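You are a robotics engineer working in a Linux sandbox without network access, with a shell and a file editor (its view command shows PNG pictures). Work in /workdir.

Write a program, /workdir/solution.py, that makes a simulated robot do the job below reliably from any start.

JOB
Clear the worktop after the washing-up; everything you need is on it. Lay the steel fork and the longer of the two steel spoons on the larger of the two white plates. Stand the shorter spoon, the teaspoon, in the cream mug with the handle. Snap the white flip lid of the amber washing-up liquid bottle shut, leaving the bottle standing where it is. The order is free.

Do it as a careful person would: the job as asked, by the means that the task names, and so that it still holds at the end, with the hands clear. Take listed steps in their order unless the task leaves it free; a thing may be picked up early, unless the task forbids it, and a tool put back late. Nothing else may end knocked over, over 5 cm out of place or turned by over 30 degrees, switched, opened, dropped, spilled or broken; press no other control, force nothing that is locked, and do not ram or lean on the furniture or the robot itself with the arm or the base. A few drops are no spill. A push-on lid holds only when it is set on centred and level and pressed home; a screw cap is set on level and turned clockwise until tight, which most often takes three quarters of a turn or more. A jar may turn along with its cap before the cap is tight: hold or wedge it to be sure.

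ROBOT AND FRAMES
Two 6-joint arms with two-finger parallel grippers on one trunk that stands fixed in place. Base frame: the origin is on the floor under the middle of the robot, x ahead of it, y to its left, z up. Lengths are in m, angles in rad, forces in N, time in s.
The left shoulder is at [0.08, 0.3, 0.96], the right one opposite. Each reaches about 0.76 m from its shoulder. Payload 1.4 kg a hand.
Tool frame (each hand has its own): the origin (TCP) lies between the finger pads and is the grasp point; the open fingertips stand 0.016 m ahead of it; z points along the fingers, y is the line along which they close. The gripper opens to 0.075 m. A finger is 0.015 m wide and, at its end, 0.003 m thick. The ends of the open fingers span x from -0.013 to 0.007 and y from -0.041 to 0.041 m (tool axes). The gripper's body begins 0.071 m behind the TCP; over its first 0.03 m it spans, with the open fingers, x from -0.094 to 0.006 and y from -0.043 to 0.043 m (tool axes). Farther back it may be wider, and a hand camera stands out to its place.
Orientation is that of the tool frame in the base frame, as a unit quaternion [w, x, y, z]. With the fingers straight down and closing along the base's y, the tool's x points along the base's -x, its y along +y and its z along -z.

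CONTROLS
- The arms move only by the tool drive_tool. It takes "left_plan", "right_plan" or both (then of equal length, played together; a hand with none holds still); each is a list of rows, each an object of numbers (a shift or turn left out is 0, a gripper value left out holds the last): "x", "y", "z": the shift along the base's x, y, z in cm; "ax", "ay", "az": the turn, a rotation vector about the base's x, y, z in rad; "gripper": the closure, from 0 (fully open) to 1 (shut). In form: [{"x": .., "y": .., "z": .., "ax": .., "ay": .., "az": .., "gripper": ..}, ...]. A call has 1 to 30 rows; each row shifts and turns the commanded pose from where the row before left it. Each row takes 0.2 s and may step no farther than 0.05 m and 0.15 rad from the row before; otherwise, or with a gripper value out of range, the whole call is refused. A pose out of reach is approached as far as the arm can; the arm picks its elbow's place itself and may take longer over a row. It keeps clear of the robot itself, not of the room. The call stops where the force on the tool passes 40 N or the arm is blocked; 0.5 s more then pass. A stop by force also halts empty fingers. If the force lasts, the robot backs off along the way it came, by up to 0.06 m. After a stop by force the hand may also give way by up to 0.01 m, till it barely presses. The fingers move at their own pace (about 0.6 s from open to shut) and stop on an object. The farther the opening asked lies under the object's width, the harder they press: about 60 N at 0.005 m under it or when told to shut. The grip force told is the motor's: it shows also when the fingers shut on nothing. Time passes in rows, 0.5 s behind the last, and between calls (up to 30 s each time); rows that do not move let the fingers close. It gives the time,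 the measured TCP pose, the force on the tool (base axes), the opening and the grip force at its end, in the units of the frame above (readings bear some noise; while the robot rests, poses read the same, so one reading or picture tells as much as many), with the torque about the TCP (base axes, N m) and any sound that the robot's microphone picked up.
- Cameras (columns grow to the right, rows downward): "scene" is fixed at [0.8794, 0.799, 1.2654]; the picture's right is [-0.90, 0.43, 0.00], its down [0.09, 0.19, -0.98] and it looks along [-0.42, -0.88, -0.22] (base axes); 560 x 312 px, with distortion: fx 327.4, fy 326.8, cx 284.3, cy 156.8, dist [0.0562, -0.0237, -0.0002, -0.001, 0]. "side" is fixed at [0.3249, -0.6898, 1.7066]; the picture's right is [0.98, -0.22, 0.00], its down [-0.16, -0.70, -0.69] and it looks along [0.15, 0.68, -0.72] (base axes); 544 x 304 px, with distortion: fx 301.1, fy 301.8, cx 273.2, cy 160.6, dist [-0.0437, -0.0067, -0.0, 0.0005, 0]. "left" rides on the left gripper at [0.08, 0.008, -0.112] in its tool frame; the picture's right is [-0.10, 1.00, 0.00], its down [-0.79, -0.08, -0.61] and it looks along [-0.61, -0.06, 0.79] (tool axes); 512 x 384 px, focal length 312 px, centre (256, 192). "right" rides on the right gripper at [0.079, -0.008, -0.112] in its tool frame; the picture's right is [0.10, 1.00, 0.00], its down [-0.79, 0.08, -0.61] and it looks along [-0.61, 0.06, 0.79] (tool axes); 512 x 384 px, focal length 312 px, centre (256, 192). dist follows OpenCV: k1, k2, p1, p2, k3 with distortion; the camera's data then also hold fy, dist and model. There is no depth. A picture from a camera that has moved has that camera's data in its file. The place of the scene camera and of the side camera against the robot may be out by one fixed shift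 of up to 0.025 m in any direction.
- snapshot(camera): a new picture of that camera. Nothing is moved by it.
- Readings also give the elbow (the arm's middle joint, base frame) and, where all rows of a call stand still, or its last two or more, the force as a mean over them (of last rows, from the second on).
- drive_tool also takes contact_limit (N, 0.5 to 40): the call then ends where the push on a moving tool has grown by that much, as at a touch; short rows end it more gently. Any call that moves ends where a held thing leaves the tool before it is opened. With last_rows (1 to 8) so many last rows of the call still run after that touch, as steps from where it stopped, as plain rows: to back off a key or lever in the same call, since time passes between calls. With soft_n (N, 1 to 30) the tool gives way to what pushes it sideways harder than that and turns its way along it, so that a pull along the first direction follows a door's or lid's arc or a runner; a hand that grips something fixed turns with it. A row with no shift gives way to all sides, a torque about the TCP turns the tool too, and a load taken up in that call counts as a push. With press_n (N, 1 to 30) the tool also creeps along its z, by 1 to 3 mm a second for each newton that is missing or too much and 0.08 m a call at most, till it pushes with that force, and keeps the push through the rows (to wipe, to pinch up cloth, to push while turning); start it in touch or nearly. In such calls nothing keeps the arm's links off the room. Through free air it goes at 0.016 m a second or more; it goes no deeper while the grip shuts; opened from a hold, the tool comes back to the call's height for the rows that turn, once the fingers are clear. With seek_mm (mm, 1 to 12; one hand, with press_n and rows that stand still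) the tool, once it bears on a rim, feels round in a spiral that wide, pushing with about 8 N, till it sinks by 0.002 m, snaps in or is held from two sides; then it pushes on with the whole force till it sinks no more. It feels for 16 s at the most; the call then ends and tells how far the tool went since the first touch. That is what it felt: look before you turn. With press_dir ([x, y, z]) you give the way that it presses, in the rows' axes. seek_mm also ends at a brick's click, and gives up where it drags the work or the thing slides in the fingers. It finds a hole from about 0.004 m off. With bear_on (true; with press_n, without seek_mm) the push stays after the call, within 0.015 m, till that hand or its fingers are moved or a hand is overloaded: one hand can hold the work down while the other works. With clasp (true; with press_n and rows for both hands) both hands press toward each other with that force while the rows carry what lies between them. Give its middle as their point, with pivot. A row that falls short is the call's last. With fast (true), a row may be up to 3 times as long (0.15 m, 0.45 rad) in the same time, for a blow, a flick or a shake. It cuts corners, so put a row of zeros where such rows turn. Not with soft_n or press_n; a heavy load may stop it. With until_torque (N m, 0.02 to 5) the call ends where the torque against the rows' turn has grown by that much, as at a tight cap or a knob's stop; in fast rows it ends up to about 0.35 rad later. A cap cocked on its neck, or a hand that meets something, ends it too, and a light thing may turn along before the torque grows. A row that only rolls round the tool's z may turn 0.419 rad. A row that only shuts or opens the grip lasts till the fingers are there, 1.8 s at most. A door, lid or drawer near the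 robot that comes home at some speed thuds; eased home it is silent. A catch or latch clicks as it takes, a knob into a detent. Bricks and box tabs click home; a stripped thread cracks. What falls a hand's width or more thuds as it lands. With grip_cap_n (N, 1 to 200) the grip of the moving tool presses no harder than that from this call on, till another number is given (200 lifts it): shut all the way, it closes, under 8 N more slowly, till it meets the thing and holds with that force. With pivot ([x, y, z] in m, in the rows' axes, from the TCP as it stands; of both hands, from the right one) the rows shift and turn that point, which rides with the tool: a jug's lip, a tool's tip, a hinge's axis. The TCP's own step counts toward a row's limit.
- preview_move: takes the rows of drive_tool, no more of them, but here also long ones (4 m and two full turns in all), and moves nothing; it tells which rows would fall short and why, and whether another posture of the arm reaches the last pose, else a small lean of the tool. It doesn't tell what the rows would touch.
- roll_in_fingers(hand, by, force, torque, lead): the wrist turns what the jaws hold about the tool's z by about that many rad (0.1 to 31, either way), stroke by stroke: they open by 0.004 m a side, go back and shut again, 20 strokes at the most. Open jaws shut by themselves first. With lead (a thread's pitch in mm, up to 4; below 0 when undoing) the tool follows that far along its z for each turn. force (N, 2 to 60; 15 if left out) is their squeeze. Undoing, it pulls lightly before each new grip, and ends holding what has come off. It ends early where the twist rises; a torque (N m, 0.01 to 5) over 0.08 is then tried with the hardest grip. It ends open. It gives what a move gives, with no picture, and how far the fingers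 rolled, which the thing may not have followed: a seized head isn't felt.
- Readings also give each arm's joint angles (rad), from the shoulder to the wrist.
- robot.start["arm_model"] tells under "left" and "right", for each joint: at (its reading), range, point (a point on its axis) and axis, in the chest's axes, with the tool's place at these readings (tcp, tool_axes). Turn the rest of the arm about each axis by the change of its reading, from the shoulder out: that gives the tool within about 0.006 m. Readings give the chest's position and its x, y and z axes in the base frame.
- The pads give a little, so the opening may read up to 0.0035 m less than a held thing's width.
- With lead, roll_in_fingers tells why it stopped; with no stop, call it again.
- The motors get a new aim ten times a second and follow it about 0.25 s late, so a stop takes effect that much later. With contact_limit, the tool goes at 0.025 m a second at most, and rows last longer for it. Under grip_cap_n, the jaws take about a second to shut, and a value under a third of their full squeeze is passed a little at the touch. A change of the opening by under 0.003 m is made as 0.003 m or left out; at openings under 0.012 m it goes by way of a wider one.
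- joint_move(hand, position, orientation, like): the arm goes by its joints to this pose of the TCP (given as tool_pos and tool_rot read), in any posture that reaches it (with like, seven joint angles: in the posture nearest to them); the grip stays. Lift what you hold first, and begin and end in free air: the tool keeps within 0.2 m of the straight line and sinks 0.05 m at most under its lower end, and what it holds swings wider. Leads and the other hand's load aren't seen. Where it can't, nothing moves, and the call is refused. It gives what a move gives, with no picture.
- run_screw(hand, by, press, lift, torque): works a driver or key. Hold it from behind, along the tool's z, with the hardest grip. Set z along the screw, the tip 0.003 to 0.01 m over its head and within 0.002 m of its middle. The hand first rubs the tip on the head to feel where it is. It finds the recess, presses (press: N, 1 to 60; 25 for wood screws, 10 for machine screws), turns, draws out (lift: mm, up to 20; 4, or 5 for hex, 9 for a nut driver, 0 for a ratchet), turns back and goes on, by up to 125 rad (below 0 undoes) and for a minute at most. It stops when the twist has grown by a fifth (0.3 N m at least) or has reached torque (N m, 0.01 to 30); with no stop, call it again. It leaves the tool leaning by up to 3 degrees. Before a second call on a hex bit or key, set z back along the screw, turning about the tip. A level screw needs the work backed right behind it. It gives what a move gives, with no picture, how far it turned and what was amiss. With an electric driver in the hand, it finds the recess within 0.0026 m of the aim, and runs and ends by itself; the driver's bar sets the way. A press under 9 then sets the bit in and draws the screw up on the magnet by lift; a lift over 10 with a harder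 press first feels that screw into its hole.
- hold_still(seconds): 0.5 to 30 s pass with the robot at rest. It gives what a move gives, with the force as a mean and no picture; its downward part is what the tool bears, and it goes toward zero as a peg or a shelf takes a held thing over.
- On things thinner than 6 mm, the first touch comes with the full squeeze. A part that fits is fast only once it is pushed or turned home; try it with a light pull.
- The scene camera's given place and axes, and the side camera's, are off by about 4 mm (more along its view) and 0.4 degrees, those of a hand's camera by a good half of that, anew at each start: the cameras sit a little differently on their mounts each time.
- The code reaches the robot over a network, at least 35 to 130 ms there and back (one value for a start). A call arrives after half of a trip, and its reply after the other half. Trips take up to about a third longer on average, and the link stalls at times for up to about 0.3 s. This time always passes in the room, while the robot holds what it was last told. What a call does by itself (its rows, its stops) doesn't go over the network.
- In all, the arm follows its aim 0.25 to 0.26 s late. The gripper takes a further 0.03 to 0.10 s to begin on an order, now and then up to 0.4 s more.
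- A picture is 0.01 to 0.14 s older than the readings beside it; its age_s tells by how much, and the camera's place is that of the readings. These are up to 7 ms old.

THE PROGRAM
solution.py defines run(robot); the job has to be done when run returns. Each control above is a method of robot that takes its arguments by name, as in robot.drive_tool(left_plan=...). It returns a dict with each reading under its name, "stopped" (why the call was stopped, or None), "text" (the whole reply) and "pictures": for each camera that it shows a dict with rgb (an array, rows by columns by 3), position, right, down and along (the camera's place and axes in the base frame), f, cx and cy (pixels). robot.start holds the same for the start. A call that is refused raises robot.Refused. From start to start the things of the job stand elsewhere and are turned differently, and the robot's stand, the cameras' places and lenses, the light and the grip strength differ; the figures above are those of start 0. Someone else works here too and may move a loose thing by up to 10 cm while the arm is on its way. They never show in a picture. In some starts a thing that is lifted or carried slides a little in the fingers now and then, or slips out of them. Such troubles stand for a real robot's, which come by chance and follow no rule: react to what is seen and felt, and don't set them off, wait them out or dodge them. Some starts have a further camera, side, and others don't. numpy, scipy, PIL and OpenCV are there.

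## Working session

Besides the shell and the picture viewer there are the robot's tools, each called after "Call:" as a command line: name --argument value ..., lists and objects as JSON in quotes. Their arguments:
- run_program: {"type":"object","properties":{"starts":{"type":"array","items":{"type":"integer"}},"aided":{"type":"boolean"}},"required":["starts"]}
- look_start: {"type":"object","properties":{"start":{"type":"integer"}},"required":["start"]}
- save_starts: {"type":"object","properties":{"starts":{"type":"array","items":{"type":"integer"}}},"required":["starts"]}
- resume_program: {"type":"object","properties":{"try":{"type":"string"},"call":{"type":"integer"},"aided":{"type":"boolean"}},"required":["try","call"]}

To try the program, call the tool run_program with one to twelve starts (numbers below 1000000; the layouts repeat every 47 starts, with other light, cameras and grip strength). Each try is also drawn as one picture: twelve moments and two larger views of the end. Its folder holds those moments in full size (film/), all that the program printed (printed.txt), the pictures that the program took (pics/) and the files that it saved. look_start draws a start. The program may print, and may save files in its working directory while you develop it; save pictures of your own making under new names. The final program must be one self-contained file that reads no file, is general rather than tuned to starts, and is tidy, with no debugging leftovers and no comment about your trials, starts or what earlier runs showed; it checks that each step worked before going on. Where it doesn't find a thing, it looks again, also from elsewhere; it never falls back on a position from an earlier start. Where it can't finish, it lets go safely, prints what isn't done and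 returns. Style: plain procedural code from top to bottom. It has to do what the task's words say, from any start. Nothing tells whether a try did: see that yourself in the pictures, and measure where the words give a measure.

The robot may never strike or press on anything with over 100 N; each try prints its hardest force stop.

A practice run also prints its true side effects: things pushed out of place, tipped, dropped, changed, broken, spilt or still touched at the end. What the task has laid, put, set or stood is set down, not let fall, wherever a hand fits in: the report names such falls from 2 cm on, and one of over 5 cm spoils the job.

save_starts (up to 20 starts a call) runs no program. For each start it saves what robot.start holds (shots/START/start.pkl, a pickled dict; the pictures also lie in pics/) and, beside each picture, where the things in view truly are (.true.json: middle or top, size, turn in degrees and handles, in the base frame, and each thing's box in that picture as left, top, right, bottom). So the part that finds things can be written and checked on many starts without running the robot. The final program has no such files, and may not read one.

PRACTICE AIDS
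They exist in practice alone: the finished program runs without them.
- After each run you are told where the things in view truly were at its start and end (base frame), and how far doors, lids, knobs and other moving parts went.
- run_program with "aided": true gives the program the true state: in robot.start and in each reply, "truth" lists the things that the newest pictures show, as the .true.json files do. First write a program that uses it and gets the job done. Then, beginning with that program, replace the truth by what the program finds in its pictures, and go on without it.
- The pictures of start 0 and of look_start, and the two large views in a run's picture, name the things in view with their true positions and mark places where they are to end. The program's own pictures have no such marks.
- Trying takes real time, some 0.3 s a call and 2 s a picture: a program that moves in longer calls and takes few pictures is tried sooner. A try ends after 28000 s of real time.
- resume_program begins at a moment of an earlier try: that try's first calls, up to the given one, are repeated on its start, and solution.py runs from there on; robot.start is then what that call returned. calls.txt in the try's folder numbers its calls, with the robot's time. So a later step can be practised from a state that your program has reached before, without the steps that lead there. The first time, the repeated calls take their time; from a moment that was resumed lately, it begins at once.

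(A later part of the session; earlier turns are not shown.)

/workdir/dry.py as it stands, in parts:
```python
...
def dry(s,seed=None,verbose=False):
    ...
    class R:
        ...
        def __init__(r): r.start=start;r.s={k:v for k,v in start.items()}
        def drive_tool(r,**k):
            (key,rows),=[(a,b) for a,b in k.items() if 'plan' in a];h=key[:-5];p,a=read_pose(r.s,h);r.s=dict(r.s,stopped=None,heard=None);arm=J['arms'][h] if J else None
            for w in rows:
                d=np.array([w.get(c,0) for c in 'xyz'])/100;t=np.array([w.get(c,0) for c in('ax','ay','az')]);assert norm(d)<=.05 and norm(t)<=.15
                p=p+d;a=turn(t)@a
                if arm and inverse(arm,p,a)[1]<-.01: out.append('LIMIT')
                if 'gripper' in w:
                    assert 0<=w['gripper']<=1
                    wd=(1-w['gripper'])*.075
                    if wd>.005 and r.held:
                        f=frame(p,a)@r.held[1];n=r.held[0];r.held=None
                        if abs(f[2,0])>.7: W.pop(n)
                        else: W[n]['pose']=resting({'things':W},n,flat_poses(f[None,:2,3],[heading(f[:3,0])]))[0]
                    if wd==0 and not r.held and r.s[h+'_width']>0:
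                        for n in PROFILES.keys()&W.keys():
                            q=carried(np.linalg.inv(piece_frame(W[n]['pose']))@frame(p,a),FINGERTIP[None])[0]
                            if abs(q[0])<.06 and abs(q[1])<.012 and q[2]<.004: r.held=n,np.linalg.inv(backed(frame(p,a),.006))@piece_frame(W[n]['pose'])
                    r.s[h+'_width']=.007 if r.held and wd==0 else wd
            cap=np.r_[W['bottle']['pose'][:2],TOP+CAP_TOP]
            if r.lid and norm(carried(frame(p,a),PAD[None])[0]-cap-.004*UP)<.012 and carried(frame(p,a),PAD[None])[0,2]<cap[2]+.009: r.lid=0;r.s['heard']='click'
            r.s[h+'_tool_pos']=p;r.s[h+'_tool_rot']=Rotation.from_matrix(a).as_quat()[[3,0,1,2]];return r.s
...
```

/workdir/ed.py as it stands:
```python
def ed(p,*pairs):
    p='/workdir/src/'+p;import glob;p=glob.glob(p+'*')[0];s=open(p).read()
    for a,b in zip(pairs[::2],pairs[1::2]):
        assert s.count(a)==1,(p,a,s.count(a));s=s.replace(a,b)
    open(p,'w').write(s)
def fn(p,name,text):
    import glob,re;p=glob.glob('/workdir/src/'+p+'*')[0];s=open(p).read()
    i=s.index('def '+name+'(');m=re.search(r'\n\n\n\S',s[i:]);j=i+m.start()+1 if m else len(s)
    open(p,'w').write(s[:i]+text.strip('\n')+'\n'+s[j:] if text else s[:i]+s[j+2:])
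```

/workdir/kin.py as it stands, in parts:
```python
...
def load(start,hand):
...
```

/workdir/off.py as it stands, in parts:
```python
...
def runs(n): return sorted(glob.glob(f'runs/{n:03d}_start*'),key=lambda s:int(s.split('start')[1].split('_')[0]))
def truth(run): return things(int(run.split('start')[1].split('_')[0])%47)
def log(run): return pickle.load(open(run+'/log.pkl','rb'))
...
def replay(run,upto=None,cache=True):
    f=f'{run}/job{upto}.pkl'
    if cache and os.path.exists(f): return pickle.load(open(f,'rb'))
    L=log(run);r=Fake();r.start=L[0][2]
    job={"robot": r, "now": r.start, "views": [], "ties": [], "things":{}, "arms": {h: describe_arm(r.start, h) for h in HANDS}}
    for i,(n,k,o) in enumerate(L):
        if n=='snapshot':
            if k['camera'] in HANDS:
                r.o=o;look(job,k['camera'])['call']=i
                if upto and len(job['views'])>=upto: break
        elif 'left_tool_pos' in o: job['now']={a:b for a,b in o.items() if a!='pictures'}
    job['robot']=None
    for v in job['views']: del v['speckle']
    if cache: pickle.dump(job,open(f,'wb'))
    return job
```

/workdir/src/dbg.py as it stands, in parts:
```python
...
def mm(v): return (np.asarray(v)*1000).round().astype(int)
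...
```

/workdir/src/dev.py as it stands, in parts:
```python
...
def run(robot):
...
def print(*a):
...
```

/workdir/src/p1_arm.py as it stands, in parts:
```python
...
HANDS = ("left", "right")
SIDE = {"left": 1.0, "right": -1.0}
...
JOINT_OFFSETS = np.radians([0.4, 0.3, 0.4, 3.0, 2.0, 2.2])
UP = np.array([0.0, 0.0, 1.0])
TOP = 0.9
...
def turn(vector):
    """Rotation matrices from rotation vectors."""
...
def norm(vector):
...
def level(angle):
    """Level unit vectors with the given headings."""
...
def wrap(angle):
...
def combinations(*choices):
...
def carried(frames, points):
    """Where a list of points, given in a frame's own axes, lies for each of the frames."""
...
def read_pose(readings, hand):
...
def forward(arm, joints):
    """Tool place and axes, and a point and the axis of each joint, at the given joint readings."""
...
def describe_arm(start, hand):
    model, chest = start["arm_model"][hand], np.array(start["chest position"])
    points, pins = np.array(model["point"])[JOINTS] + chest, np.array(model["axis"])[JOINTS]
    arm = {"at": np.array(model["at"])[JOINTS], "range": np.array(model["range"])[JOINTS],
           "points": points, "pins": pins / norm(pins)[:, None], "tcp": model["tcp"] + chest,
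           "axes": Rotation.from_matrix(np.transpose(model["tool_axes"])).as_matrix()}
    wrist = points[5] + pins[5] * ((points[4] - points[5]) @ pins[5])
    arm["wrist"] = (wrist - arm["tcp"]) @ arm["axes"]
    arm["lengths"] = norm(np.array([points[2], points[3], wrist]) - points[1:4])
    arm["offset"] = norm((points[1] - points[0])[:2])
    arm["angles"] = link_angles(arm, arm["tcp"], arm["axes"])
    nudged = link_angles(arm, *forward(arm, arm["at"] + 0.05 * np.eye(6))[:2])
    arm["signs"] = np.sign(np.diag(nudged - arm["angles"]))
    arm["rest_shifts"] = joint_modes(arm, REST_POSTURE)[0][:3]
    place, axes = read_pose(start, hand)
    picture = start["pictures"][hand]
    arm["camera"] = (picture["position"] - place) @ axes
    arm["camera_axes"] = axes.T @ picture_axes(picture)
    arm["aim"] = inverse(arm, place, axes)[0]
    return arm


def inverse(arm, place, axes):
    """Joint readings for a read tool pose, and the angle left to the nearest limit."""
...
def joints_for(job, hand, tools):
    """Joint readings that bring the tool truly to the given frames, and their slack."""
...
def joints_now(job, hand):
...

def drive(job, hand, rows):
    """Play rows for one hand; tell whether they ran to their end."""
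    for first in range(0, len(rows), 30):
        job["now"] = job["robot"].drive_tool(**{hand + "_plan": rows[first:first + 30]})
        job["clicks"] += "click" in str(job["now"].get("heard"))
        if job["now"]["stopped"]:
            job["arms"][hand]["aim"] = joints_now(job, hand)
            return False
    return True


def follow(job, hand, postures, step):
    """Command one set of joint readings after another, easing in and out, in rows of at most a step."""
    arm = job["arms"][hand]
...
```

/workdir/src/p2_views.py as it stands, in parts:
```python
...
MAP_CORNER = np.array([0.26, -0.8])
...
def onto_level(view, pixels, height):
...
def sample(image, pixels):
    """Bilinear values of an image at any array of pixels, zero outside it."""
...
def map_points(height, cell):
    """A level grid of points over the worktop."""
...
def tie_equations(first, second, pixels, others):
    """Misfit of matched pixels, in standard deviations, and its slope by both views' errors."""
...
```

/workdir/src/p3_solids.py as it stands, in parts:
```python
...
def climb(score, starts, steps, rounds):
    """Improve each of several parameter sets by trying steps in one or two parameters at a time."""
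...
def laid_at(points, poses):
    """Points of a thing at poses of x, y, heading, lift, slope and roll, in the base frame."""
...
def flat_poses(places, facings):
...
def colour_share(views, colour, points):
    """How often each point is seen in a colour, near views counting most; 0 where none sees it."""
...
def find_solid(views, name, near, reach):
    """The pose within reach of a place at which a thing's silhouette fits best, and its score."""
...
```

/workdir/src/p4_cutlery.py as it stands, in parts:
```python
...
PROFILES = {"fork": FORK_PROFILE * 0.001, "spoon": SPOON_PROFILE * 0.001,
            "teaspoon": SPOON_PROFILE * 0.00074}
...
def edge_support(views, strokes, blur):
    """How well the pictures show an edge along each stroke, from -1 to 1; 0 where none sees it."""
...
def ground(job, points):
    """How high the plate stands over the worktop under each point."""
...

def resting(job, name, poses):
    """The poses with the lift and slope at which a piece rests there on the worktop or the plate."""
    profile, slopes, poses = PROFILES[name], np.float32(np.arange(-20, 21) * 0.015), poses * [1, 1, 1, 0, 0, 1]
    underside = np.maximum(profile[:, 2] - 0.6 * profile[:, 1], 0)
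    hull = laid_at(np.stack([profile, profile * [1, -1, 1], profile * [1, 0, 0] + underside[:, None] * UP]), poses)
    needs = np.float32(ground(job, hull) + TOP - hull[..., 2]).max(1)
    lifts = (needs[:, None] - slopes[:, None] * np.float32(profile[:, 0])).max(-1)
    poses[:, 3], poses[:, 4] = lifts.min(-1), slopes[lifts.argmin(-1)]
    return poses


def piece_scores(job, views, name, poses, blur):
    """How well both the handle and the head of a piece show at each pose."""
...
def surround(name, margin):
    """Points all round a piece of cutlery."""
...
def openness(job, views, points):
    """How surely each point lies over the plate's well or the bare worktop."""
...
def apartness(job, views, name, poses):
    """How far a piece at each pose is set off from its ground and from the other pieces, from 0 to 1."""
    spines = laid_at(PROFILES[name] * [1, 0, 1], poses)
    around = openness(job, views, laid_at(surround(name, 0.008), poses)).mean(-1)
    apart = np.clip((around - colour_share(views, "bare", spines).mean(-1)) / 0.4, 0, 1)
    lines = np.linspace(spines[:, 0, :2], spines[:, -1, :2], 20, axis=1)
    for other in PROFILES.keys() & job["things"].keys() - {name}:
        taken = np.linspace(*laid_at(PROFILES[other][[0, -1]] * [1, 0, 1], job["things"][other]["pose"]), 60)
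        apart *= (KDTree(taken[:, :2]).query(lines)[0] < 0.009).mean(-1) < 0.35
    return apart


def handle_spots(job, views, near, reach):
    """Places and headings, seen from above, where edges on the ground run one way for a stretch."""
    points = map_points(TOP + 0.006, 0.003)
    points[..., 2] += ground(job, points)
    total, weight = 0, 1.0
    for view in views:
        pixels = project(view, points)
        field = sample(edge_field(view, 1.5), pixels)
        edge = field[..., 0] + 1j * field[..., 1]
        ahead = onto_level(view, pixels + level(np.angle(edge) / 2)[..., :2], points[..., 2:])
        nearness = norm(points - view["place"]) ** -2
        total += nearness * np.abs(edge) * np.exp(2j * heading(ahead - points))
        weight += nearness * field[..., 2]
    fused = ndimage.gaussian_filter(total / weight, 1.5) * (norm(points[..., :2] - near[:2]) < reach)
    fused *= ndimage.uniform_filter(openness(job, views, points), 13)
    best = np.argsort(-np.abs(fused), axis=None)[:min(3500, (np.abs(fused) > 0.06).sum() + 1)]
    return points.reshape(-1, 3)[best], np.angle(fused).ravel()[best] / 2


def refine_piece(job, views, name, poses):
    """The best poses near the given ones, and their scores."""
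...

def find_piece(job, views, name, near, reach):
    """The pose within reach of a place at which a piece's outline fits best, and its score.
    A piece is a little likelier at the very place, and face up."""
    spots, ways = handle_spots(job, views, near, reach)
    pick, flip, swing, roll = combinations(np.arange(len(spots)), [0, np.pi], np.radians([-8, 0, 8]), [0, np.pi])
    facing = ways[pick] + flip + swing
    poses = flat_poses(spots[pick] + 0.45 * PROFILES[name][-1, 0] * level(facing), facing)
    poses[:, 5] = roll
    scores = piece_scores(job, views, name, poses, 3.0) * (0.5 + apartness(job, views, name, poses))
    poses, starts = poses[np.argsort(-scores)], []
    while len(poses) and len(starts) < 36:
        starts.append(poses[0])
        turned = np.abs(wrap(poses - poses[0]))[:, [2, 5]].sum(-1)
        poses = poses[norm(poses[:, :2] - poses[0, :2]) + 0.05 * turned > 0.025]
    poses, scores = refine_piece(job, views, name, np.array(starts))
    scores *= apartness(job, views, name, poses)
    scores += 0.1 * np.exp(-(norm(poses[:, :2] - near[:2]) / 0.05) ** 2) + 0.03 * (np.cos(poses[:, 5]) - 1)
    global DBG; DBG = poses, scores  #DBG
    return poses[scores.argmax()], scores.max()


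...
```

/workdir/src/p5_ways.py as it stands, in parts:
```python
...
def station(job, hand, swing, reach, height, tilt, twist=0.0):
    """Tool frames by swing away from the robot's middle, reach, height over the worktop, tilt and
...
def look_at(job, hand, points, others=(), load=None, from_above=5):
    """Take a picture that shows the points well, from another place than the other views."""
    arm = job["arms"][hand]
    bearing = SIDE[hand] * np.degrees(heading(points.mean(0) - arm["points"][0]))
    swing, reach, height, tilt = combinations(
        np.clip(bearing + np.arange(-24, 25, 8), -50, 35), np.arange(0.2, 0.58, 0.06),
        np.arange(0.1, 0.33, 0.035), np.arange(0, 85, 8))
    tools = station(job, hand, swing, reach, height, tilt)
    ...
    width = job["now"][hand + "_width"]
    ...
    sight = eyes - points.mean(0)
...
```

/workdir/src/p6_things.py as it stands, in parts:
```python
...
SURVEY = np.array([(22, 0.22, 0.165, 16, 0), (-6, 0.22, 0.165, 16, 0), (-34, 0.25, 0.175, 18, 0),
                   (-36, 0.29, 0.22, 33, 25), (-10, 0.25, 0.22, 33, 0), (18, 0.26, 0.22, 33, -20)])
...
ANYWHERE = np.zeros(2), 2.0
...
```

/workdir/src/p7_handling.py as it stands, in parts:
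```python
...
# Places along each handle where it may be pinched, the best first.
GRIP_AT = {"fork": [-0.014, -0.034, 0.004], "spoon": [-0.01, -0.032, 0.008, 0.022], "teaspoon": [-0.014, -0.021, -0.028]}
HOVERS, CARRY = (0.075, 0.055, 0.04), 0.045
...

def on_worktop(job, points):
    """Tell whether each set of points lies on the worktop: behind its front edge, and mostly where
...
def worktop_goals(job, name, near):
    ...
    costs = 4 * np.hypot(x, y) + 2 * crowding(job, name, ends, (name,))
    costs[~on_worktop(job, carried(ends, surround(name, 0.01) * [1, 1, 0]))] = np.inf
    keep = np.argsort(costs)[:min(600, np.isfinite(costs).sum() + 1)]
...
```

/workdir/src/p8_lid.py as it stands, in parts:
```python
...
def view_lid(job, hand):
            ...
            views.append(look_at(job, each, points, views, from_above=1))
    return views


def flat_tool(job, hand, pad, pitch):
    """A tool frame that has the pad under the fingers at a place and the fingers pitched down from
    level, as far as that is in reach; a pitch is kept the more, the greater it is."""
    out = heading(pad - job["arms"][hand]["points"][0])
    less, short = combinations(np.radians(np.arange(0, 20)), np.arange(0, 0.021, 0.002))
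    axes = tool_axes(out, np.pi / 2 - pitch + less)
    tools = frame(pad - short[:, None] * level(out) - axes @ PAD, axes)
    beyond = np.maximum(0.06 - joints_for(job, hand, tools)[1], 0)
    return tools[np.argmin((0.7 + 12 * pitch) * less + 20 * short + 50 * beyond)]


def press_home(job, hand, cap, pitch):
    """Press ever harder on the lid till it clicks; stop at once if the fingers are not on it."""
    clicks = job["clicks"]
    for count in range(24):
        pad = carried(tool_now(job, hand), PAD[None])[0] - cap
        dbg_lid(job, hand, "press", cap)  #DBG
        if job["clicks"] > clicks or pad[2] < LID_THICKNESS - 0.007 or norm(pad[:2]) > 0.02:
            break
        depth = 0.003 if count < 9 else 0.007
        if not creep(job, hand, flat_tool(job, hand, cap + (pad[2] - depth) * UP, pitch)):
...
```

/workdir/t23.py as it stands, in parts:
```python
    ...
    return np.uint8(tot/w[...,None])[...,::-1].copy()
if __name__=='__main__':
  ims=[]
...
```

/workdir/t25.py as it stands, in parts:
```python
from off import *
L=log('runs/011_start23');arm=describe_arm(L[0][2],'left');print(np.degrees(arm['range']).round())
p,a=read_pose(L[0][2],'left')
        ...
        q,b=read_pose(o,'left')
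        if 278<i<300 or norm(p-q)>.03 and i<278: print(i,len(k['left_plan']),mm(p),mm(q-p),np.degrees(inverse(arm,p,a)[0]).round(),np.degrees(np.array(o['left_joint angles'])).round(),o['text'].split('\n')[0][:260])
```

```bash
cd /workdir && python - <<'E'
from off import *
L=log('runs/011_start23')
for i in (285,286,293,299): print(i,{k:v for k,v in L[i][2].items() if k not in('pictures','text','truth') and not k.startswith(('right','chest'))} if i==285 else '', '\n', [l for l in L[i][2]['text'].split('\n') if not l.startswith(('left_','right_','chest','time'))])
# all notes in any log
import re,collections
C=collections.Counter()
for r in glob.glob('runs/0*/log.pkl'):
    for n,k,o in pickle.load(open(r,'rb'))[1:]:
        if n=='drive_tool':
            for l in o['text'].split('\n'):
                if not l.startswith(('left_','right_','chest','time')): C[re.sub(r'[-\d.]+','#',l)[:200]]+=1
for k,v in C.most_common(12): print(v,k)
mn=99
for r in glob.glob('runs/0*/log.pkl'):
    L=pickle.load(open(r,'rb'))
    print(r[5:-8],[ (round(min(np.degrees(o[h+'_joint angles'][0]) for n,k,o in L if h+'_width' in o)),round(max(np.degrees(o[h+'_joint angles'][0]) for n,k,o in L if h+'_width' in o))) for h in HANDS],end='; ') if '006' not in r else 0
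E
```

```text
285 {'stopped': None, 'time_s': 497.3, 'left_tool_pos': [0.4601, 0.3876, 1.1218], 'left_tool_rot': [0.244, -0.311, 0.918, -0.018], 'left_contact_force': [-3.0, -1.7, -5.1], 'left_ft_torque': [0.15, -0.22, 0.02], 'left_width': 0.0, 'left_grasp_force': 45.1, 'left_joint angles': [-0.258, 0.431, 0.0, 0.728, 1.487, 1.569, 0.396], 'left_elbow': [0.1862, 0.333, 1.1999], 'left hand out of reach, approached as far as the arm can': 'row 15 (row 15: joint 4 at its end (1 is at the shoulder); short by 0.019 m and 0.052 rad)', "left joints allow a turn about the tool's z of": [0.175, -1.571]} 
 ['left hand out of reach, approached as far as the arm can: row 15 (row 15: joint 4 at its end (1 is at the shoulder); short by 0.019 m and 0.052 rad)', "left joints allow a turn about the tool's z of: [0.175, -1.571]"]
286  
 ["left joints allow a turn about the tool's z of: [0.175, -1.571]"]
293  
 ['left hand out of reach, approached as far as the arm can: row 1 (row 1: joint 4 at its end (1 is at the shoulder); short by 0.009 m and 0.035 rad)', "left joints allow a turn about the tool's z of: [2.443, -1.571]"]
299  
 ["left joints allow a turn about the tool's z of: [2.793, -1.571]"]Traceback (most recent call last):
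  File "<stdin>", line 8, in <module>
ValueError: not enough values to unpack (expected 3, got 2)
```

```bash
cd /workdir && python - <<'E'
from off import *
import re,collections
C=collections.Counter()
for r in sorted(glob.glob('runs/00[6-9]*/log.pkl')+glob.glob('runs/01*/log.pkl')):
    L=pickle.load(open(r,'rb'));P={h:read_pose(L[0][2],h) for h in HANDS};A={h:describe_arm(L[0][2],h) for h in HANDS};shown=0
    for i,(n,k,o) in enumerate(L):
        if n=='drive_tool':
            h=[a for a in k if 'plan' in a][0][:-5];p,a=P[h];J=[]
            for w in k[h+'_plan']:
                p=p+np.array([w.get(c,0) for c in 'xyz'])/100;a=turn([w.get(c,0) for c in('ax','ay','az')])@a;J.append(inverse(A[h],p,a)[0])
            P[h]=p,a
            for l in o['text'].split('\n'):
                if not l.startswith(('left_','right_','chest','time')): C[re.sub(r'[-\d.]+','#',l)[:130]]+=1
                if 'out of reach' in l and r[5:8]>='009' and shown<4:
                    shown+=1;row=int(re.search(r'rows? (\d+)',l)[1]);print(r[5:-8],i,len(J),l[50:190],np.degrees(J[row-1]).round(),mm(read_pose(o,h)[0]-p))
for k,v in C.most_common(12): print(v,k)
E
```

```text
009_start2 236 7 rm can: row 6 (row 6: the arm would meet the robot's body; short by 0.012 m and 0.035 rad) [ 18. -59. 147.  38.  84.   0.] [ 2 -4 20]
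009_start2 377 9 arm can: row 8 (row 8: the arm would meet the robot's body; short by 0.013 m and 0.052 rad) [ -9. -61. 146.  40.  97.   4.] [-1 -7 21]
009_start2 383 4 rm can: row 2 (row 2: joint 4 at its end (1 is at the shoulder); short by 0.004 m and 0.017 rad) [-25. -12.  97.  81.  90.   5.] [-14  12  11]
009_start2 397 4 arm can: row 2 (row 2: joint 4 at its end (1 is at the shoulder); short by 0.011 m and 0.052 rad) [-24. -15.  99.  82.  94.   4.] [-24 -22  10]
011_start23 193 12 rm can: row 11 (row 11: the arm would meet the robot's body; short by 0.005 m and 0.017 rad) [-40. -63. 144.  40.  87.  -1.] [ 4  3 12]
011_start23 285 27 rm can: row 15 (row 15: joint 4 at its end (1 is at the shoulder); short by 0.019 m and 0.052 rad) [-17.  22.  50.  82.  91.  25.] [  82 -284  132]
011_start23 293 10 rm can: row 1 (row 1: joint 4 at its end (1 is at the shoulder); short by 0.009 m and 0.035 rad) [-52.  47.  33.  82.  89.  33.] [ 139 -105   14]
011_start23 295 4 rm can: row 2 (row 2: joint 4 at its end (1 is at the shoulder); short by 0.008 m and 0.035 rad) [-32.   4.  76.  77.  91.   1.] [130 -90  39]
1166 right joints allow a turn about the tool's z of: [#, #]
1042 left joints allow a turn about the tool's z of: [#, #]
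11 left hand out of reach, approached as far as the arm can: row # (row #: joint # at its end (# is at the shoulder); short by # m an
7 heard: click
7 left hand out of reach, approached as far as the arm can: row # (row #: the arm can't take that pose from this posture; short by #
4 right hand out of reach, approached as far as the arm can: row # (row #: the arm is stretched; short by # m and # rad)
4 left hand out of reach, approached as far as the arm can: row # (row #: the arm is stretched; short by # m and # rad)
2 stopped in row # (left hand): the held thing left the tool; the commanded pose is now the measured one
2 left hand out of reach, approached as far as the arm can: row # (row #: the arm would meet the robot's body; short by # m and # ra
1 right hand out of reach, approached as far as the arm can: row # (row #: the arm would meet the robot's body; short by # m and # r
1 right hand out of reach, approached as far as the arm can: row # (row #: joint # at its end (# is at the shoulder); short by # m a
```

```bash
cd /workdir && python - <<'E'
from off import *
import re
R=[]
for r in sorted(glob.glob('runs/00[6-9]*/log.pkl')+glob.glob('runs/01*/log.pkl')):
    L=pickle.load(open(r,'rb'));P={h:read_pose(L[0][2],h) for h in HANDS};A={h:describe_arm(L[0][2],h) for h in HANDS};bad=set()
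    for i,(n,k,o) in enumerate(L):
        if n=='drive_tool':
            h=[a for a in k if 'plan' in a][0][:-5];p,a=P[h]
            if 'out of reach' in o['text'] or o['stopped']: bad.add(h)
            for w in k[h+'_plan']:
                p=p+np.array([w.get(c,0) for c in 'xyz'])/100;a=turn([w.get(c,0) for c in('ax','ay','az')])@a
                if h not in bad: R.append(np.r_[SIDE[h],np.degrees(inverse(A[h],p,a)[0])])
            P[h]=p,a
R=np.array(R);print(R.min(0).round(),R.max(0).round())
sw=-R[:,0]*R[:,1]
for lo in range(-60,60,15):
    m=(sw>=lo)&(sw<lo+15)
    if m.any(): print(lo,R[m][R[m,2].argmin()].round())
job=replay('runs/011_start4',12)
for s in list(SURVEY)+[(35,.2,.15,20,0),(0,.2,.13,10,0)]: print(s,np.degrees(joints_for(job,'left',station(job,'left',*s))[0]).round())
E
```

```text
[  -1.  -57.  -53.   19.  -40.   38. -109.] [  1.  53.  68. 147.  89. 152. 112.]
-60 [  1.  46. -17. 102.  67.  87.  -0.]
-45 [  1.  40. -37. 137.  34.  86.   0.]
-30 [ -1. -18. -36. 107.  61.  87.  -3.]
-15 [ -1.  -1. -48. 137.  32.  88.  -2.]
0 [ -1.  10. -53. 141.  44.  94.   3.]
15 [  1. -18. -53. 131.  50.  93.  -1.]
30 [  1. -37. -32. 121.  47.  90.   1.]
45 [  1. -47. -18. 105.  78.  90.   0.]
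[22.     0.22   0.165 16.     0.   ] [-21. -16.  98.  79.  93.  -1.]
[-6.     0.22   0.165 16.     0.   ] [  9. -15.  97.  79.  93.   0.]
[-34.      0.25    0.175  18.      0.   ] [37. -9. 90. 78. 93.  1.]
[-36.     0.29   0.22  33.    25.  ] [ 35. -11.  85.  70.  92.  22.]
[-10.     0.25   0.22  33.     0.  ] [ 13. -19.  90.  73.  94.   0.]
[ 18.     0.26   0.22  33.   -20.  ] [-12. -18.  90.  73.  96. -17.]
(35, 0.2, 0.15, 20, 0) [-35. -25. 107.  75.  93.  -2.]
(0, 0.2, 0.13, 10, 0) [  2. -16. 106.  78.  93.  -0.]
```

```bash
cd /workdir && cp -r src src_old2 && python - <<'E'
from ed import *
ed('p1','''    wrist = points[5] + pins[5]''','''    arm["range"][1, 0] = max(arm["range"][1, 0], UPPER_ARM_AT_TRUNK)
    wrist = points[5] + pins[5]''',
'''UP = np.array''','''UPPER_ARM_AT_TRUNK = -0.9
UP = np.array''',
'''    arm = job["arms"][hand]
    path = np.concatenate''','''    arm = job["arms"][hand]
    postures = np.clip(postures, *(arm["range"] + [0.02, -0.02]).T)
    path = np.concatenate''')
fn('p1','drive','''
def drive(job, hand, rows):
    """Play rows for one hand; tell whether it got to their end, or nearly."""
    arm = job["arms"][hand]
    for first in range(0, len(rows), 30):
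        job["now"] = reply = job["robot"].drive_tool(**{hand + "_plan": rows[first:first + 30]})
        job["clicks"] += "click" in str(reply.get("heard"))
        if reply["stopped"] or "out of reach" in reply["text"]:
            short = norm(forward(arm, arm["aim"])[0] - reply[hand + "_tool_pos"])
            arm["aim"] = joints_now(job, hand)
            return not reply["stopped"] and short < 0.02
    return True
''')
ed('p2','''    return view

''','''    return view


def map_worktop(job, views):
    """Note the wide stretches that look like worktop or whose speckle has tied two views, and the
    foremost of such ties, which lie along the front edge."""
    spots = [[9.0, 9.0, TOP]]
    for a, b, pixels, others in job["ties"]:
        sound = norm(tie_equations(job["views"][a], job["views"][b], pixels, others)[0]) < 3
        spots.extend(onto_level(job["views"][a], pixels[sound], TOP))
    points = map_points(TOP, 0.005)
    bare = (KDTree(spots).query(points)[0] < 0.02) | (colour_share(views, "bare", points) > 0.4)
    bare = ndimage.binary_closing(ndimage.binary_opening(bare, iterations=2), iterations=5)
    stretches = ndimage.label(bare)[0]
    job["worktop"] = np.float32(bare & (np.bincount(stretches.ravel())[stretches] > 1500))
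    job["front"] = np.percentile(np.array(spots)[:, 0], 1)


def on_worktop(job, points, margin):
    """Tell whether each point is over the worktop and by a margin behind its front edge."""
    cells = (points[..., :2] - MAP_CORNER) / 0.005
    return (sample(job["worktop"], cells[..., ::-1]) > 0.5) & (points[..., 0] > job["front"] + margin)
''')
fn('p7','on_worktop','')
ed('p7','''costs[~on_worktop(job, carried(ends, surround(name, 0.01) * [1, 1, 0]))] = np.inf''','''costs[~on_worktop(job, carried(ends, surround(name, 0.01)), 0.015).all(-1)] = np.inf''')
ed('p4','''    underside = np.maximum''','''    face = np.pi * np.round(poses[:, 5] / np.pi)
    poses[:, 5] = np.clip(poses[:, 5], face - 0.32, face + 0.32)
    underside = np.maximum''',
'''    apart = np.clip((around - colour_share(views, "bare", spines).mean(-1)) / 0.4, 0, 1)
    lines = np.linspace(spines[:, 0, :2], spines[:, -1, :2], 20, axis=1)
''','''    apart = np.clip((around - colour_share(views, "bare", spines).mean(-1)) / 0.4, 0, 1)
    lines = np.linspace(spines[:, 0, :2], spines[:, -1, :2], 20, axis=1)
    apart *= borne(job, lines).mean(-1) > 0.3
''',
'''def resting(''','''def borne(job, points):
    """Tell whether each point is over the worktop or the plate."""
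    return on_worktop(job, points, -0.015) | (ground(job, points) > 0)


def resting(''',
'''    fused *= ndimage.uniform_filter(openness(job, views, points), 13)
    best = np.argsort(-np.abs(fused), axis=None)[:min(3500, (np.abs(fused) > 0.06).sum() + 1)]''',
'''    fused *= ndimage.uniform_filter(openness(job, views, points) * borne(job, points), 13)
    best = np.argsort(-np.abs(fused), axis=None)[:min(3000, (np.abs(fused) > 0.05).sum() + 1)]''',
'''    poses, starts = poses[np.argsort(-scores)], []''','''    poses, starts = poses[np.argsort(-scores * (0.9 + 0.1 * np.cos(roll)))], []''')
E
cat > t5.py <<'E'
from off import *
import off
def tpose(t): return np.array([*t['centre'][:2],np.radians(t["yaw"]),0,0,0])
def one(run):
    n=14 if '006' in run else 12
    job=replay(run) if n==14 else replay(run,12);V=job['views'][:n];T=truth(run);o=run[5:].replace('start','');t0=time.time()
    job['things']={'plate':{'pose':find_solid(V,'plate',*ANYWHERE)[0]}};map_worktop(job,V);o+=f" front {mm(job['front']-T['spray bottle']['centre'][0]+.13)}"
    for n in ('spoon','fork','teaspoon'):
        p,s=find_piece(job,V,n,*ANYWHERE);tp=tpose(T[n]);P,S=off.DBG
        q,r=refine_piece(job,V,n,tp[None]);a=apartness(job,V,n,q)[0];job['things'][n]={'pose':q[0]}
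        S=S*(norm(P[:,:2]-tp[:2])>.05);e=norm((p-tp)[:2])*1000;d=np.degrees(wrap(p[2]-tp[2]))
        o+=f" | {'BAD ' if e>15 or abs(d)>8 or abs(p[5])>1 else ''}{e:.0f} {s:.2f} [{r[0]:.2f}*{a:.2f}] ({S.max():.2f})"
    return o+f' {time.time()-t0:.0f}s'
if __name__=='__main__':
  from multiprocessing import Pool
  R=sum((runs(int(a)) if a.isdigit() else ['runs/'+a.replace('_','_start')] for a in sys.argv[1:]),[])
  for o in Pool(2).imap(one,R): print(o,flush=True)
E
export OMP_NUM_THREADS=1 OPENBLAS_NUM_THREADS=1; python t5.py 11 6 9
```

```text
011_2 front 15 | 2 0.75 [0.75*1.00] (0.62) | 1 0.86 [0.85*1.00] (0.33) | 0 0.78 [0.78*1.00] (0.34) 16s
011_4 front -9 | 3 0.73 [0.66*1.00] (0.42) | BAD 867 0.39 [0.64*1.00] (0.39) | 2 0.75 [0.75*1.00] (0.30) 17s
011_23 front -10 | 3 0.61 [0.61*1.00] (0.30) | 12 0.33 [0.57*0.53] (0.30) | 4 0.48 [0.48*1.00] (0.32) 17s
011_27 front -10 | 3 0.60 [0.62*1.00] (0.51) | 1 0.75 [0.74*1.00] (0.43) | 0 0.80 [0.80*1.00] (0.38) 17s
006_0 front -10 | 3 0.74 [0.74*1.00] (0.41) | 5 0.63 [0.61*1.00] (0.36) | 3 0.73 [0.74*1.00] (0.30) 20s
006_2 front 41 | BAD 107 0.61 [0.59*0.00] (0.61) | 2 0.82 [0.82*1.00] (0.37) | 1 0.75 [0.75*1.00] (0.28) 20s
006_3 front -9 | 3 0.68 [0.69*1.00] (0.58) | 2 0.77 [0.77*1.00] (0.42) | 1 0.72 [0.73*1.00] (0.36) 20s
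006_6 front 5 | 3 0.66 [0.66*1.00] (0.40) | 5 0.62 [0.62*1.00] (0.40) | 1 0.79 [0.79*1.00] (0.35) 20s
006_10 front -7 | 3 0.75 [0.74*1.00] (0.60) | 3 0.83 [0.83*1.00] (0.49) | 2 0.77 [0.77*1.00] (0.29) 20s
006_16 front -8 | 2 0.73 [0.73*1.00] (0.46) | 3 0.64 [0.64*1.00] (0.29) | 3 0.73 [0.73*1.00] (0.45) 20s
006_19 front -10 | 2 0.75 [0.74*1.00] (0.60) | 1 0.86 [0.86*1.00] (0.42) | 5 0.78 [0.77*1.00] (0.25) 20s
006_23 front -10 | 3 0.59 [0.59*1.00] (0.30) | 10 0.47 [0.51*0.92] (0.30) | 2 0.45 [0.45*1.00] (0.31) 20s
006_25 front 17 | 1 0.68 [0.68*1.00] (0.54) | 2 0.83 [0.83*1.00] (0.37) | 2 0.70 [0.71*1.00] (0.26) 22s
006_27 front -8 | 6 0.59 [0.61*1.00] (0.47) | 2 0.76 [0.76*1.00] (0.42) | 1 0.80 [0.80*1.00] (0.40) 21s
006_31 front 14 | 3 0.70 [0.68*1.00] (0.40) | 5 0.68 [0.68*1.00] (0.32) | 1 0.75 [0.75*1.00] (0.39) 23s
006_35 front 16 | 1 0.75 [0.75*1.00] (0.47) | 1 0.81 [0.81*1.00] (0.35) | 2 0.72 [0.71*1.00] (0.31) 22s
009_2 front 15 | 2 0.73 [0.72*1.00] (0.60) | 3 0.84 [0.84*1.00] (0.38) | 1 0.79 [0.79*1.00] (0.30) 18s
009_4 front -9 | 2 0.74 [0.66*1.00] (0.53) | 6 0.65 [0.65*1.00] (0.11) | 1 0.74 [0.74*1.00] (0.31) 18s
```

```bash
cd /workdir && cat > t26.py <<'E'
from t5 import *
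run='runs/'+sys.argv[1].replace('_','_start');name=sys.argv[2];job=replay(run,12);V=job['views'][:12];T=truth(run)
job['things']={'plate':{'pose':find_solid(V,'plate',*ANYWHERE)[0]}};map_worktop(job,V)
if name!='spoon': job['things']['spoon']={'pose':refine_piece(job,V,'spoon',tpose(T['spoon'])[None])[0][0]}
tp=refine_piece(job,V,name,tpose(T[name])[None])[0][0];print(tp,tpose(T[name]))
spots,ways=handle_spots(job,V,*ANYWHERE);print(len(spots))
d=(spots[:,:2]-tp[:2])@np.array([level(tp[2])[:2],level(tp[2]+np.pi/2)[:2]]).T
m=(abs(d[:,0])<.1)&(abs(d[:,1])<.008);print('spots on piece along',np.histogram(d[m,0],np.linspace(-.1,.1,11))[0])
p,s=find_piece(job,V,name,*ANYWHERE);P,S=off.DBG
for k in np.argsort(-S)[:5]: print(P[k],S[k].round(2))
print('near');
for k in np.argsort(norm(P[:,:2]-tp[:2]))[:8]: print(k,P[k],S[k].round(2))
for b in (3,1.5,.6): print(b,[piece_scores(job,V,name,(tp+[dx,0,0,0,0,0])[None],b)[0].round(2) for dx in np.arange(-.04,.021,.005)])
E
python t26.py 011_4 fork | sed 's/np.float32//g'
```

```text
[ 0.57   0.304 -1.571 -0.     0.     0.12 ] [ 0.575  0.301 -1.571  0.     0.     0.   ]
3000
spots on piece along [15 30 35 35 25  1  0  0  0  0]
[ 0.66  -0.562  4.7   -0.003  0.105  3.462] 0.39
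[ 0.557  0.328 -1.753  0.001  0.015  0.32 ] 0.35
[ 0.56   0.339 -1.16   0.001  0.015 -0.32 ] 0.2
[0.562 0.327 2.025 0.001 0.015 0.32 ] 0.18
[ 0.568  0.308 -1.338  0.     0.    -0.156] 0.1
near
11 [ 0.568  0.308 -1.338  0.     0.    -0.156] 0.1
1 [ 0.568  0.308 -1.341  0.     0.    -0.152] 0.1
19 [ 0.566  0.294 -1.35   0.005  0.06  -0.32 ] -0.0
5 [ 0.555  0.299 -1.531  0.005  0.06   0.092] -0.0
15 [ 0.564  0.324  1.907 -0.004  0.09   2.934] -0.06
2 [0.562 0.327 2.025 0.001 0.015 0.32 ] 0.18
7 [ 0.557  0.328 -1.753  0.001  0.015  0.32 ] 0.35
14 [ 0.567  0.335  4.642 -0.006  0.09   3.138] -0.06
3 [(0.26), (0.28), (0.29), (0.3), (0.3), (0.3), (0.33), (0.37), (0.38), (0.34), (0.27), (0.2), (0.16)]
1.5 [(0.27), (0.28), (0.32), (0.31), (0.29), (0.3), (0.29), (0.38), (0.51), (0.39), (0.25), (0.17), (0.13)]
0.6 [(0.3), (0.26), (0.34), (0.31), (0.28), (0.31), (0.28), (0.34), (0.64), (0.36), (0.24), (0.17), (0.09)]
```

```bash
cd /workdir && python - <<'E'
from ed import *
ed('p4','on_worktop(job, points, -0.015)','on_worktop(job, points, -0.05)')
fn('p4','refine_piece','''
def refine_piece(job, views, name, poses, blurs=(3.0, 1.5, 0.6)):
    """The best poses near the given ones, and their scores."""
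    for blur, step in zip(blurs, (0.003, 0.0015, 0.0007)):
        poses, scores = climb(lambda tried: piece_scores(job, views, name, tried, blur), poses,
                              step * np.array([1, 1, 14, 0, 0, 40]), 6)
    return resting(job, name, poses), scores


def distinct_best(poses, scores, count, spacing):
    """The best of the poses that differ from each other."""
    poses, kept = poses[np.argsort(-scores)], []
    while len(poses) and len(kept) < count:
        kept.append(poses[0])
        turned = np.abs(wrap(poses[:, [2, 5]] - poses[0, [2, 5]])).sum(-1)
        poses = poses[norm(poses[:, :2] - poses[0, :2]) + 0.07 * turned > spacing]
    return np.array(kept)


def running_on(views, name, poses):
    """How well edges go on beyond both ends of a piece at each pose, as those of a rim would."""
    beyond = PROFILES[name][-1, 0] + np.linspace([0.01, 0.02], [0.04, 0.05], 4)
    strokes = np.array([[[[end * x, y, 0.004] for x in pair] for pair in beyond for y in (-0.005, 0.005)]
                        for end in (-1, 1)])
    return np.maximum(edge_support(views, laid_at(strokes, poses), 1.5).mean(-1).min(-1), 0)
''')
fn('p4','find_piece','''
def find_piece(job, views, name, near, reach):
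    """The pose within reach of a place at which a piece's outline fits best, and its score.
    A piece is a little likelier at the very place, and face up."""
    spots, ways = handle_spots(job, views, near, reach)
    pick, flip, swing, roll = combinations(np.arange(len(spots)), [0, np.pi], [-0.11, 0, 0.11], [0, np.pi])
    facing = ways[pick] + flip + swing
    poses = flat_poses(spots[pick] + 0.4 * PROFILES[name][-1, 0] * level(facing), facing)
    poses[:, 5] = roll
    scores = piece_scores(job, views, name, poses, 2.0) * (0.5 + apartness(job, views, name, poses))
    poses = distinct_best(poses, scores * (0.9 + 0.1 * np.cos(roll)), 240, 0.01)
    poses, scores = climb(lambda tried: piece_scores(job, views, name, tried, 1.0), poses,
                          [0.003, 0.003, 0.04, 0, 0, 0], 3)
    poses = distinct_best(poses, scores * (0.2 + apartness(job, views, name, poses)), 24, 0.015)
    poses, scores = refine_piece(job, views, name, poses, (1.0, 1.0, 0.6))
    scores = (scores - 0.5 * running_on(views, name, poses)) * apartness(job, views, name, poses)
    scores += 0.1 * np.exp(-(norm(poses[:, :2] - near[:2]) / 0.05) ** 2) + 0.03 * (np.cos(poses[:, 5]) - 1)
    global DBG; DBG = poses, scores  #DBG
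    return poses[scores.argmax()], scores.max()
''')
E
export OMP_NUM_THREADS=1 OPENBLAS_NUM_THREADS=1; python t5.py 11 6 9
```

```text
011_2 front 15 | 1 0.74 [0.75*1.00] (0.62) | 1 0.86 [0.85*1.00] (0.35) | 1 0.78 [0.78*1.00] (0.43) 24s
011_4 front -9 | 3 0.73 [0.66*1.00] (0.35) | 6 0.64 [0.64*1.00] (0.37) | 2 0.62 [0.75*1.00] (0.16) 24s
011_23 front -10 | 3 0.59 [0.61*1.00] (0.30) | 12 0.33 [0.57*0.53] (0.30) | 3 0.48 [0.48*1.00] (0.27) 24s
011_27 front -10 | BAD 728 0.51 [0.62*1.00] (0.51) | 1 0.75 [0.74*1.00] (0.42) | 0 0.80 [0.80*1.00] (0.38) 24s
006_0 front -10 | 2 0.74 [0.74*1.00] (0.39) | 3 0.62 [0.61*1.00] (0.37) | 3 0.73 [0.74*1.00] (0.35) 27s
006_2 front 41 | BAD 107 0.61 [0.59*1.00] (0.61) | 2 0.82 [0.82*1.00] (0.34) | 1 0.75 [0.75*1.00] (0.35) 26s
006_3 front -9 | 2 0.69 [0.69*1.00] (0.58) | 2 0.77 [0.77*1.00] (0.31) | 1 0.72 [0.73*1.00] (0.30) 26s
006_6 front 5 | 2 0.66 [0.66*1.00] (0.40) | 5 0.61 [0.62*1.00] (0.40) | 1 0.79 [0.79*1.00] (0.31) 27s
006_10 front -7 | 3 0.75 [0.74*1.00] (0.60) | 3 0.83 [0.83*1.00] (0.43) | 2 0.77 [0.77*1.00] (0.43) 28s
006_16 front -8 | 3 0.73 [0.73*1.00] (0.49) | 3 0.64 [0.64*1.00] (0.36) | 2 0.73 [0.73*1.00] (0.30) 28s
006_19 front -10 | 2 0.74 [0.74*1.00] (0.60) | 2 0.86 [0.86*1.00] (0.41) | 5 0.78 [0.77*1.00] (0.35) 26s
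006_23 front -10 | 3 0.56 [0.59*1.00] (0.34) | 10 0.49 [0.51*0.92] (0.26) | 2 0.45 [0.45*1.00] (0.31) 26s
006_25 front 17 | 1 0.67 [0.68*1.00] (0.54) | 2 0.83 [0.83*1.00] (0.37) | 2 0.70 [0.71*1.00] (0.27) 25s
006_27 front -8 | 6 0.59 [0.61*1.00] (0.51) | 2 0.76 [0.76*1.00] (0.43) | 1 0.80 [0.80*1.00] (0.30) 25s
006_31 front 14 | 3 0.69 [0.68*1.00] (0.40) | 5 0.68 [0.68*1.00] (0.32) | 1 0.75 [0.75*1.00] (0.27) 26s
006_35 front 16 | 1 0.75 [0.75*1.00] (0.45) | 1 0.81 [0.81*1.00] (0.36) | 2 0.72 [0.71*1.00] (0.27) 26s
009_2 front 15 | 2 0.72 [0.72*1.00] (0.60) | 3 0.84 [0.84*1.00] (0.37) | 1 0.80 [0.79*1.00] (0.30) 24s
009_4 front -9 | 2 0.74 [0.66*1.00] (0.33) | 5 0.65 [0.65*1.00] (0.34) | 1 0.61 [0.74*1.00] (0.16) 24s
```

```bash
cd /workdir && python - <<'E'
from ed import *
ed('p4','''.mean(-1).min(-1), 0)''','''.mean(-1).min(-1) - 0.2, 0)''',
'scores - 0.5 * running_on','scores - running_on',
'''    poses = flat_poses(spots[pick] + 0.4 * PROFILES[name][-1, 0] * level(facing), facing)
''','''    ahead = PROFILES[name][-1, 0] * np.array([0.4, 0.1, 0.6, -0.1])[pick % 4]
    poses = flat_poses(spots[pick] + ahead[:, None] * level(facing), facing)
''')
s=open('t5.py').read()
s=s.replace("for n in ('spoon','fork','teaspoon'):","for n in sorted(PROFILES,key=lambda n:-refine_piece(job,V,n,tpose(T[n])[None])[1][0]):").replace('''f" | {'BAD''','''f" | {n[0]} {'BAD''')
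open('t5.py','w').write(s)
E
export OMP_NUM_THREADS=1 OPENBLAS_NUM_THREADS=1; python t5.py 11 6 9
```

```text
011_2 front 15 | f 1 0.86 [0.85*1.00] (0.42) | t 0 0.78 [0.78*1.00] (0.59) | s 1 0.75 [0.75*1.00] (0.32) 21s
011_4 front -9 | t 2 0.70 [0.75*1.00] (0.63) | s 3 0.73 [0.66*1.00] (0.53) | f 6 0.64 [0.64*1.00] (0.42) 22s
011_23 front -10 | s 3 0.61 [0.61*1.00] (0.36) | f 12 0.34 [0.57*0.53] (0.30) | t 3 0.48 [0.48*1.00] (0.22) 21s
011_27 front -10 | t 0 0.79 [0.80*1.00] (0.64) | f 1 0.75 [0.74*1.00] (0.51) | s 3 0.62 [0.62*1.00] (0.44) 21s
006_0 front -10 | s 3 0.74 [0.74*1.00] (0.48) | t 2 0.73 [0.74*1.00] (0.63) | f 3 0.62 [0.61*1.00] (0.37) 24s
006_2 front 41 | f 2 0.83 [0.82*1.00] (0.40) | t 1 0.75 [0.75*1.00] (0.46) | s 2 0.60 [0.59*1.00] (0.38) 24s
006_3 front -9 | f 2 0.77 [0.77*1.00] (0.46) | t 1 0.73 [0.73*1.00] (0.52) | s 2 0.69 [0.69*1.00] (0.33) 24s
006_6 front 5 | t 2 0.79 [0.79*1.00] (0.47) | s 3 0.66 [0.66*1.00] (0.36) | f 5 0.61 [0.62*1.00] (0.22) 24s
006_10 front -7 | f 3 0.83 [0.83*1.00] (0.49) | t 2 0.77 [0.77*1.00] (0.66) | s 3 0.75 [0.74*1.00] (0.38) 24s
006_16 front -8 | s 2 0.73 [0.73*1.00] (0.50) | t 2 0.73 [0.73*1.00] (0.41) | f 3 0.64 [0.64*1.00] (0.23) 24s
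006_19 front -10 | f 2 0.86 [0.86*1.00] (0.48) | t 5 0.78 [0.77*1.00] (0.56) | s 2 0.75 [0.74*1.00] (0.45) 22s
006_23 front -10 | s 3 0.59 [0.59*1.00] (0.36) | f 10 0.49 [0.51*0.92] (0.30) | t 2 0.45 [0.45*1.00] (0.31) 22s
006_25 front 17 | f 2 0.83 [0.83*1.00] (0.43) | t 3 0.70 [0.71*1.00] (0.48) | s 1 0.68 [0.68*1.00] (0.27) 21s
006_27 front -8 | t 1 0.80 [0.80*1.00] (0.65) | f 2 0.76 [0.76*1.00] (0.50) | s 2 0.61 [0.61*1.00] (0.26) 21s
006_31 front 14 | t 1 0.75 [0.75*1.00] (0.55) | s 4 0.70 [0.68*1.00] (0.40) | f 5 0.68 [0.68*1.00] (0.17) 21s
006_35 front 16 | f 1 0.81 [0.81*1.00] (0.47) | s 2 0.75 [0.75*1.00] (0.38) | t 2 0.72 [0.71*1.00] (0.28) 22s
009_2 front 15 | f 2 0.84 [0.84*1.00] (0.43) | t 1 0.80 [0.79*1.00] (0.58) | s 2 0.72 [0.72*1.00] (0.39) 20s
009_4 front -9 | t 1 0.69 [0.74*1.00] (0.62) | s 2 0.74 [0.66*1.00] (0.53) | f 5 0.65 [0.65*1.00] (0.38) 20s
```

```bash
cd /workdir && python - <<'E'
from ed import *
fn('p4','running_on','''
def running_on(views, name, poses):
    """How clearly a pair of edges goes on beyond the ends of a piece at each pose, as those of a rim
    or of a longer piece would."""
    beyond = PROFILES[name][-1, 0] + np.linspace([0.005, 0.012], [0.026, 0.033], 4)
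    strokes = np.array([[[[[end * x, y, 0.003] for x in pair] for pair in beyond] for y in (-0.0055, 0.0055)]
                        for end in (-1, 1)])
    return np.maximum(edge_support(views, laid_at(strokes, poses), 1.0).mean(-1).min(-1) - 0.15, 0).mean(-1)
''')
E
export OMP_NUM_THREADS=1 OPENBLAS_NUM_THREADS=1; python t5.py 11 6 9
```

```text
011_2 front 15 | f 1 0.86 [0.85*1.00] (0.42) | t 0 0.78 [0.78*1.00] (0.58) | s 1 0.75 [0.75*1.00] (0.24) 20s
011_4 front -9 | t 2 0.72 [0.75*1.00] (0.63) | s 3 0.73 [0.66*1.00] (0.27) | f 6 0.64 [0.64*1.00] (0.36) 20s
011_23 front -10 | s 3 0.61 [0.61*1.00] (0.36) | f 12 0.34 [0.57*0.53] (0.30) | t 3 0.48 [0.48*1.00] (0.22) 19s
011_27 front -10 | t 0 0.79 [0.80*1.00] (0.64) | f 1 0.71 [0.74*1.00] (0.51) | s 3 0.62 [0.62*1.00] (0.44) 19s
006_0 front -10 | s 3 0.74 [0.74*1.00] (0.40) | t 2 0.73 [0.74*1.00] (0.63) | f 3 0.62 [0.61*1.00] (0.37) 22s
006_2 front 41 | f 2 0.83 [0.82*1.00] (0.40) | t 1 0.75 [0.75*1.00] (0.45) | s 2 0.60 [0.59*1.00] (0.32) 22s
006_3 front -9 | f 2 0.77 [0.77*1.00] (0.46) | t 1 0.73 [0.73*1.00] (0.52) | s 2 0.69 [0.69*1.00] (0.30) 22s
006_6 front 5 | t 2 0.79 [0.79*1.00] (0.47) | s 3 0.66 [0.66*1.00] (0.35) | f 5 0.55 [0.62*1.00] (0.19) 21s
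006_10 front -7 | f 3 0.83 [0.83*1.00] (0.46) | t 1 0.77 [0.77*1.00] (0.50) | s 3 0.75 [0.74*1.00] (0.37) 22s
006_16 front -8 | s 2 0.73 [0.73*1.00] (0.50) | t 2 0.73 [0.73*1.00] (0.40) | f 3 0.64 [0.64*1.00] (0.23) 21s
006_19 front -10 | f 2 0.86 [0.86*1.00] (0.48) | t 5 0.78 [0.77*1.00] (0.56) | s 2 0.75 [0.74*1.00] (0.45) 22s
006_23 front -10 | s 3 0.59 [0.59*1.00] (0.36) | f 10 0.49 [0.51*0.92] (0.29) | t 2 0.45 [0.45*1.00] (0.31) 22s
006_25 front 17 | f 2 0.83 [0.83*1.00] (0.43) | t 3 0.70 [0.71*1.00] (0.48) | s 1 0.68 [0.68*1.00] (0.27) 22s
006_27 front -8 | t 1 0.80 [0.80*1.00] (0.65) | f 1 0.74 [0.76*1.00] (0.50) | s 2 0.61 [0.61*1.00] (0.26) 22s
006_31 front 14 | t 1 0.75 [0.75*1.00] (0.55) | s 4 0.70 [0.68*1.00] (0.40) | f 5 0.68 [0.68*1.00] (0.16) 22s
006_35 front 16 | f 1 0.81 [0.81*1.00] (0.47) | s 2 0.75 [0.75*1.00] (0.40) | t 2 0.72 [0.71*1.00] (0.24) 22s
009_2 front 15 | f 2 0.84 [0.84*1.00] (0.43) | t 1 0.80 [0.79*1.00] (0.52) | s 2 0.72 [0.72*1.00] (0.29) 18s
009_4 front -9 | t 1 0.71 [0.74*1.00] (0.62) | s 2 0.74 [0.66*1.00] (0.29) | f 5 0.65 [0.65*1.00] (0.36) 18s
```

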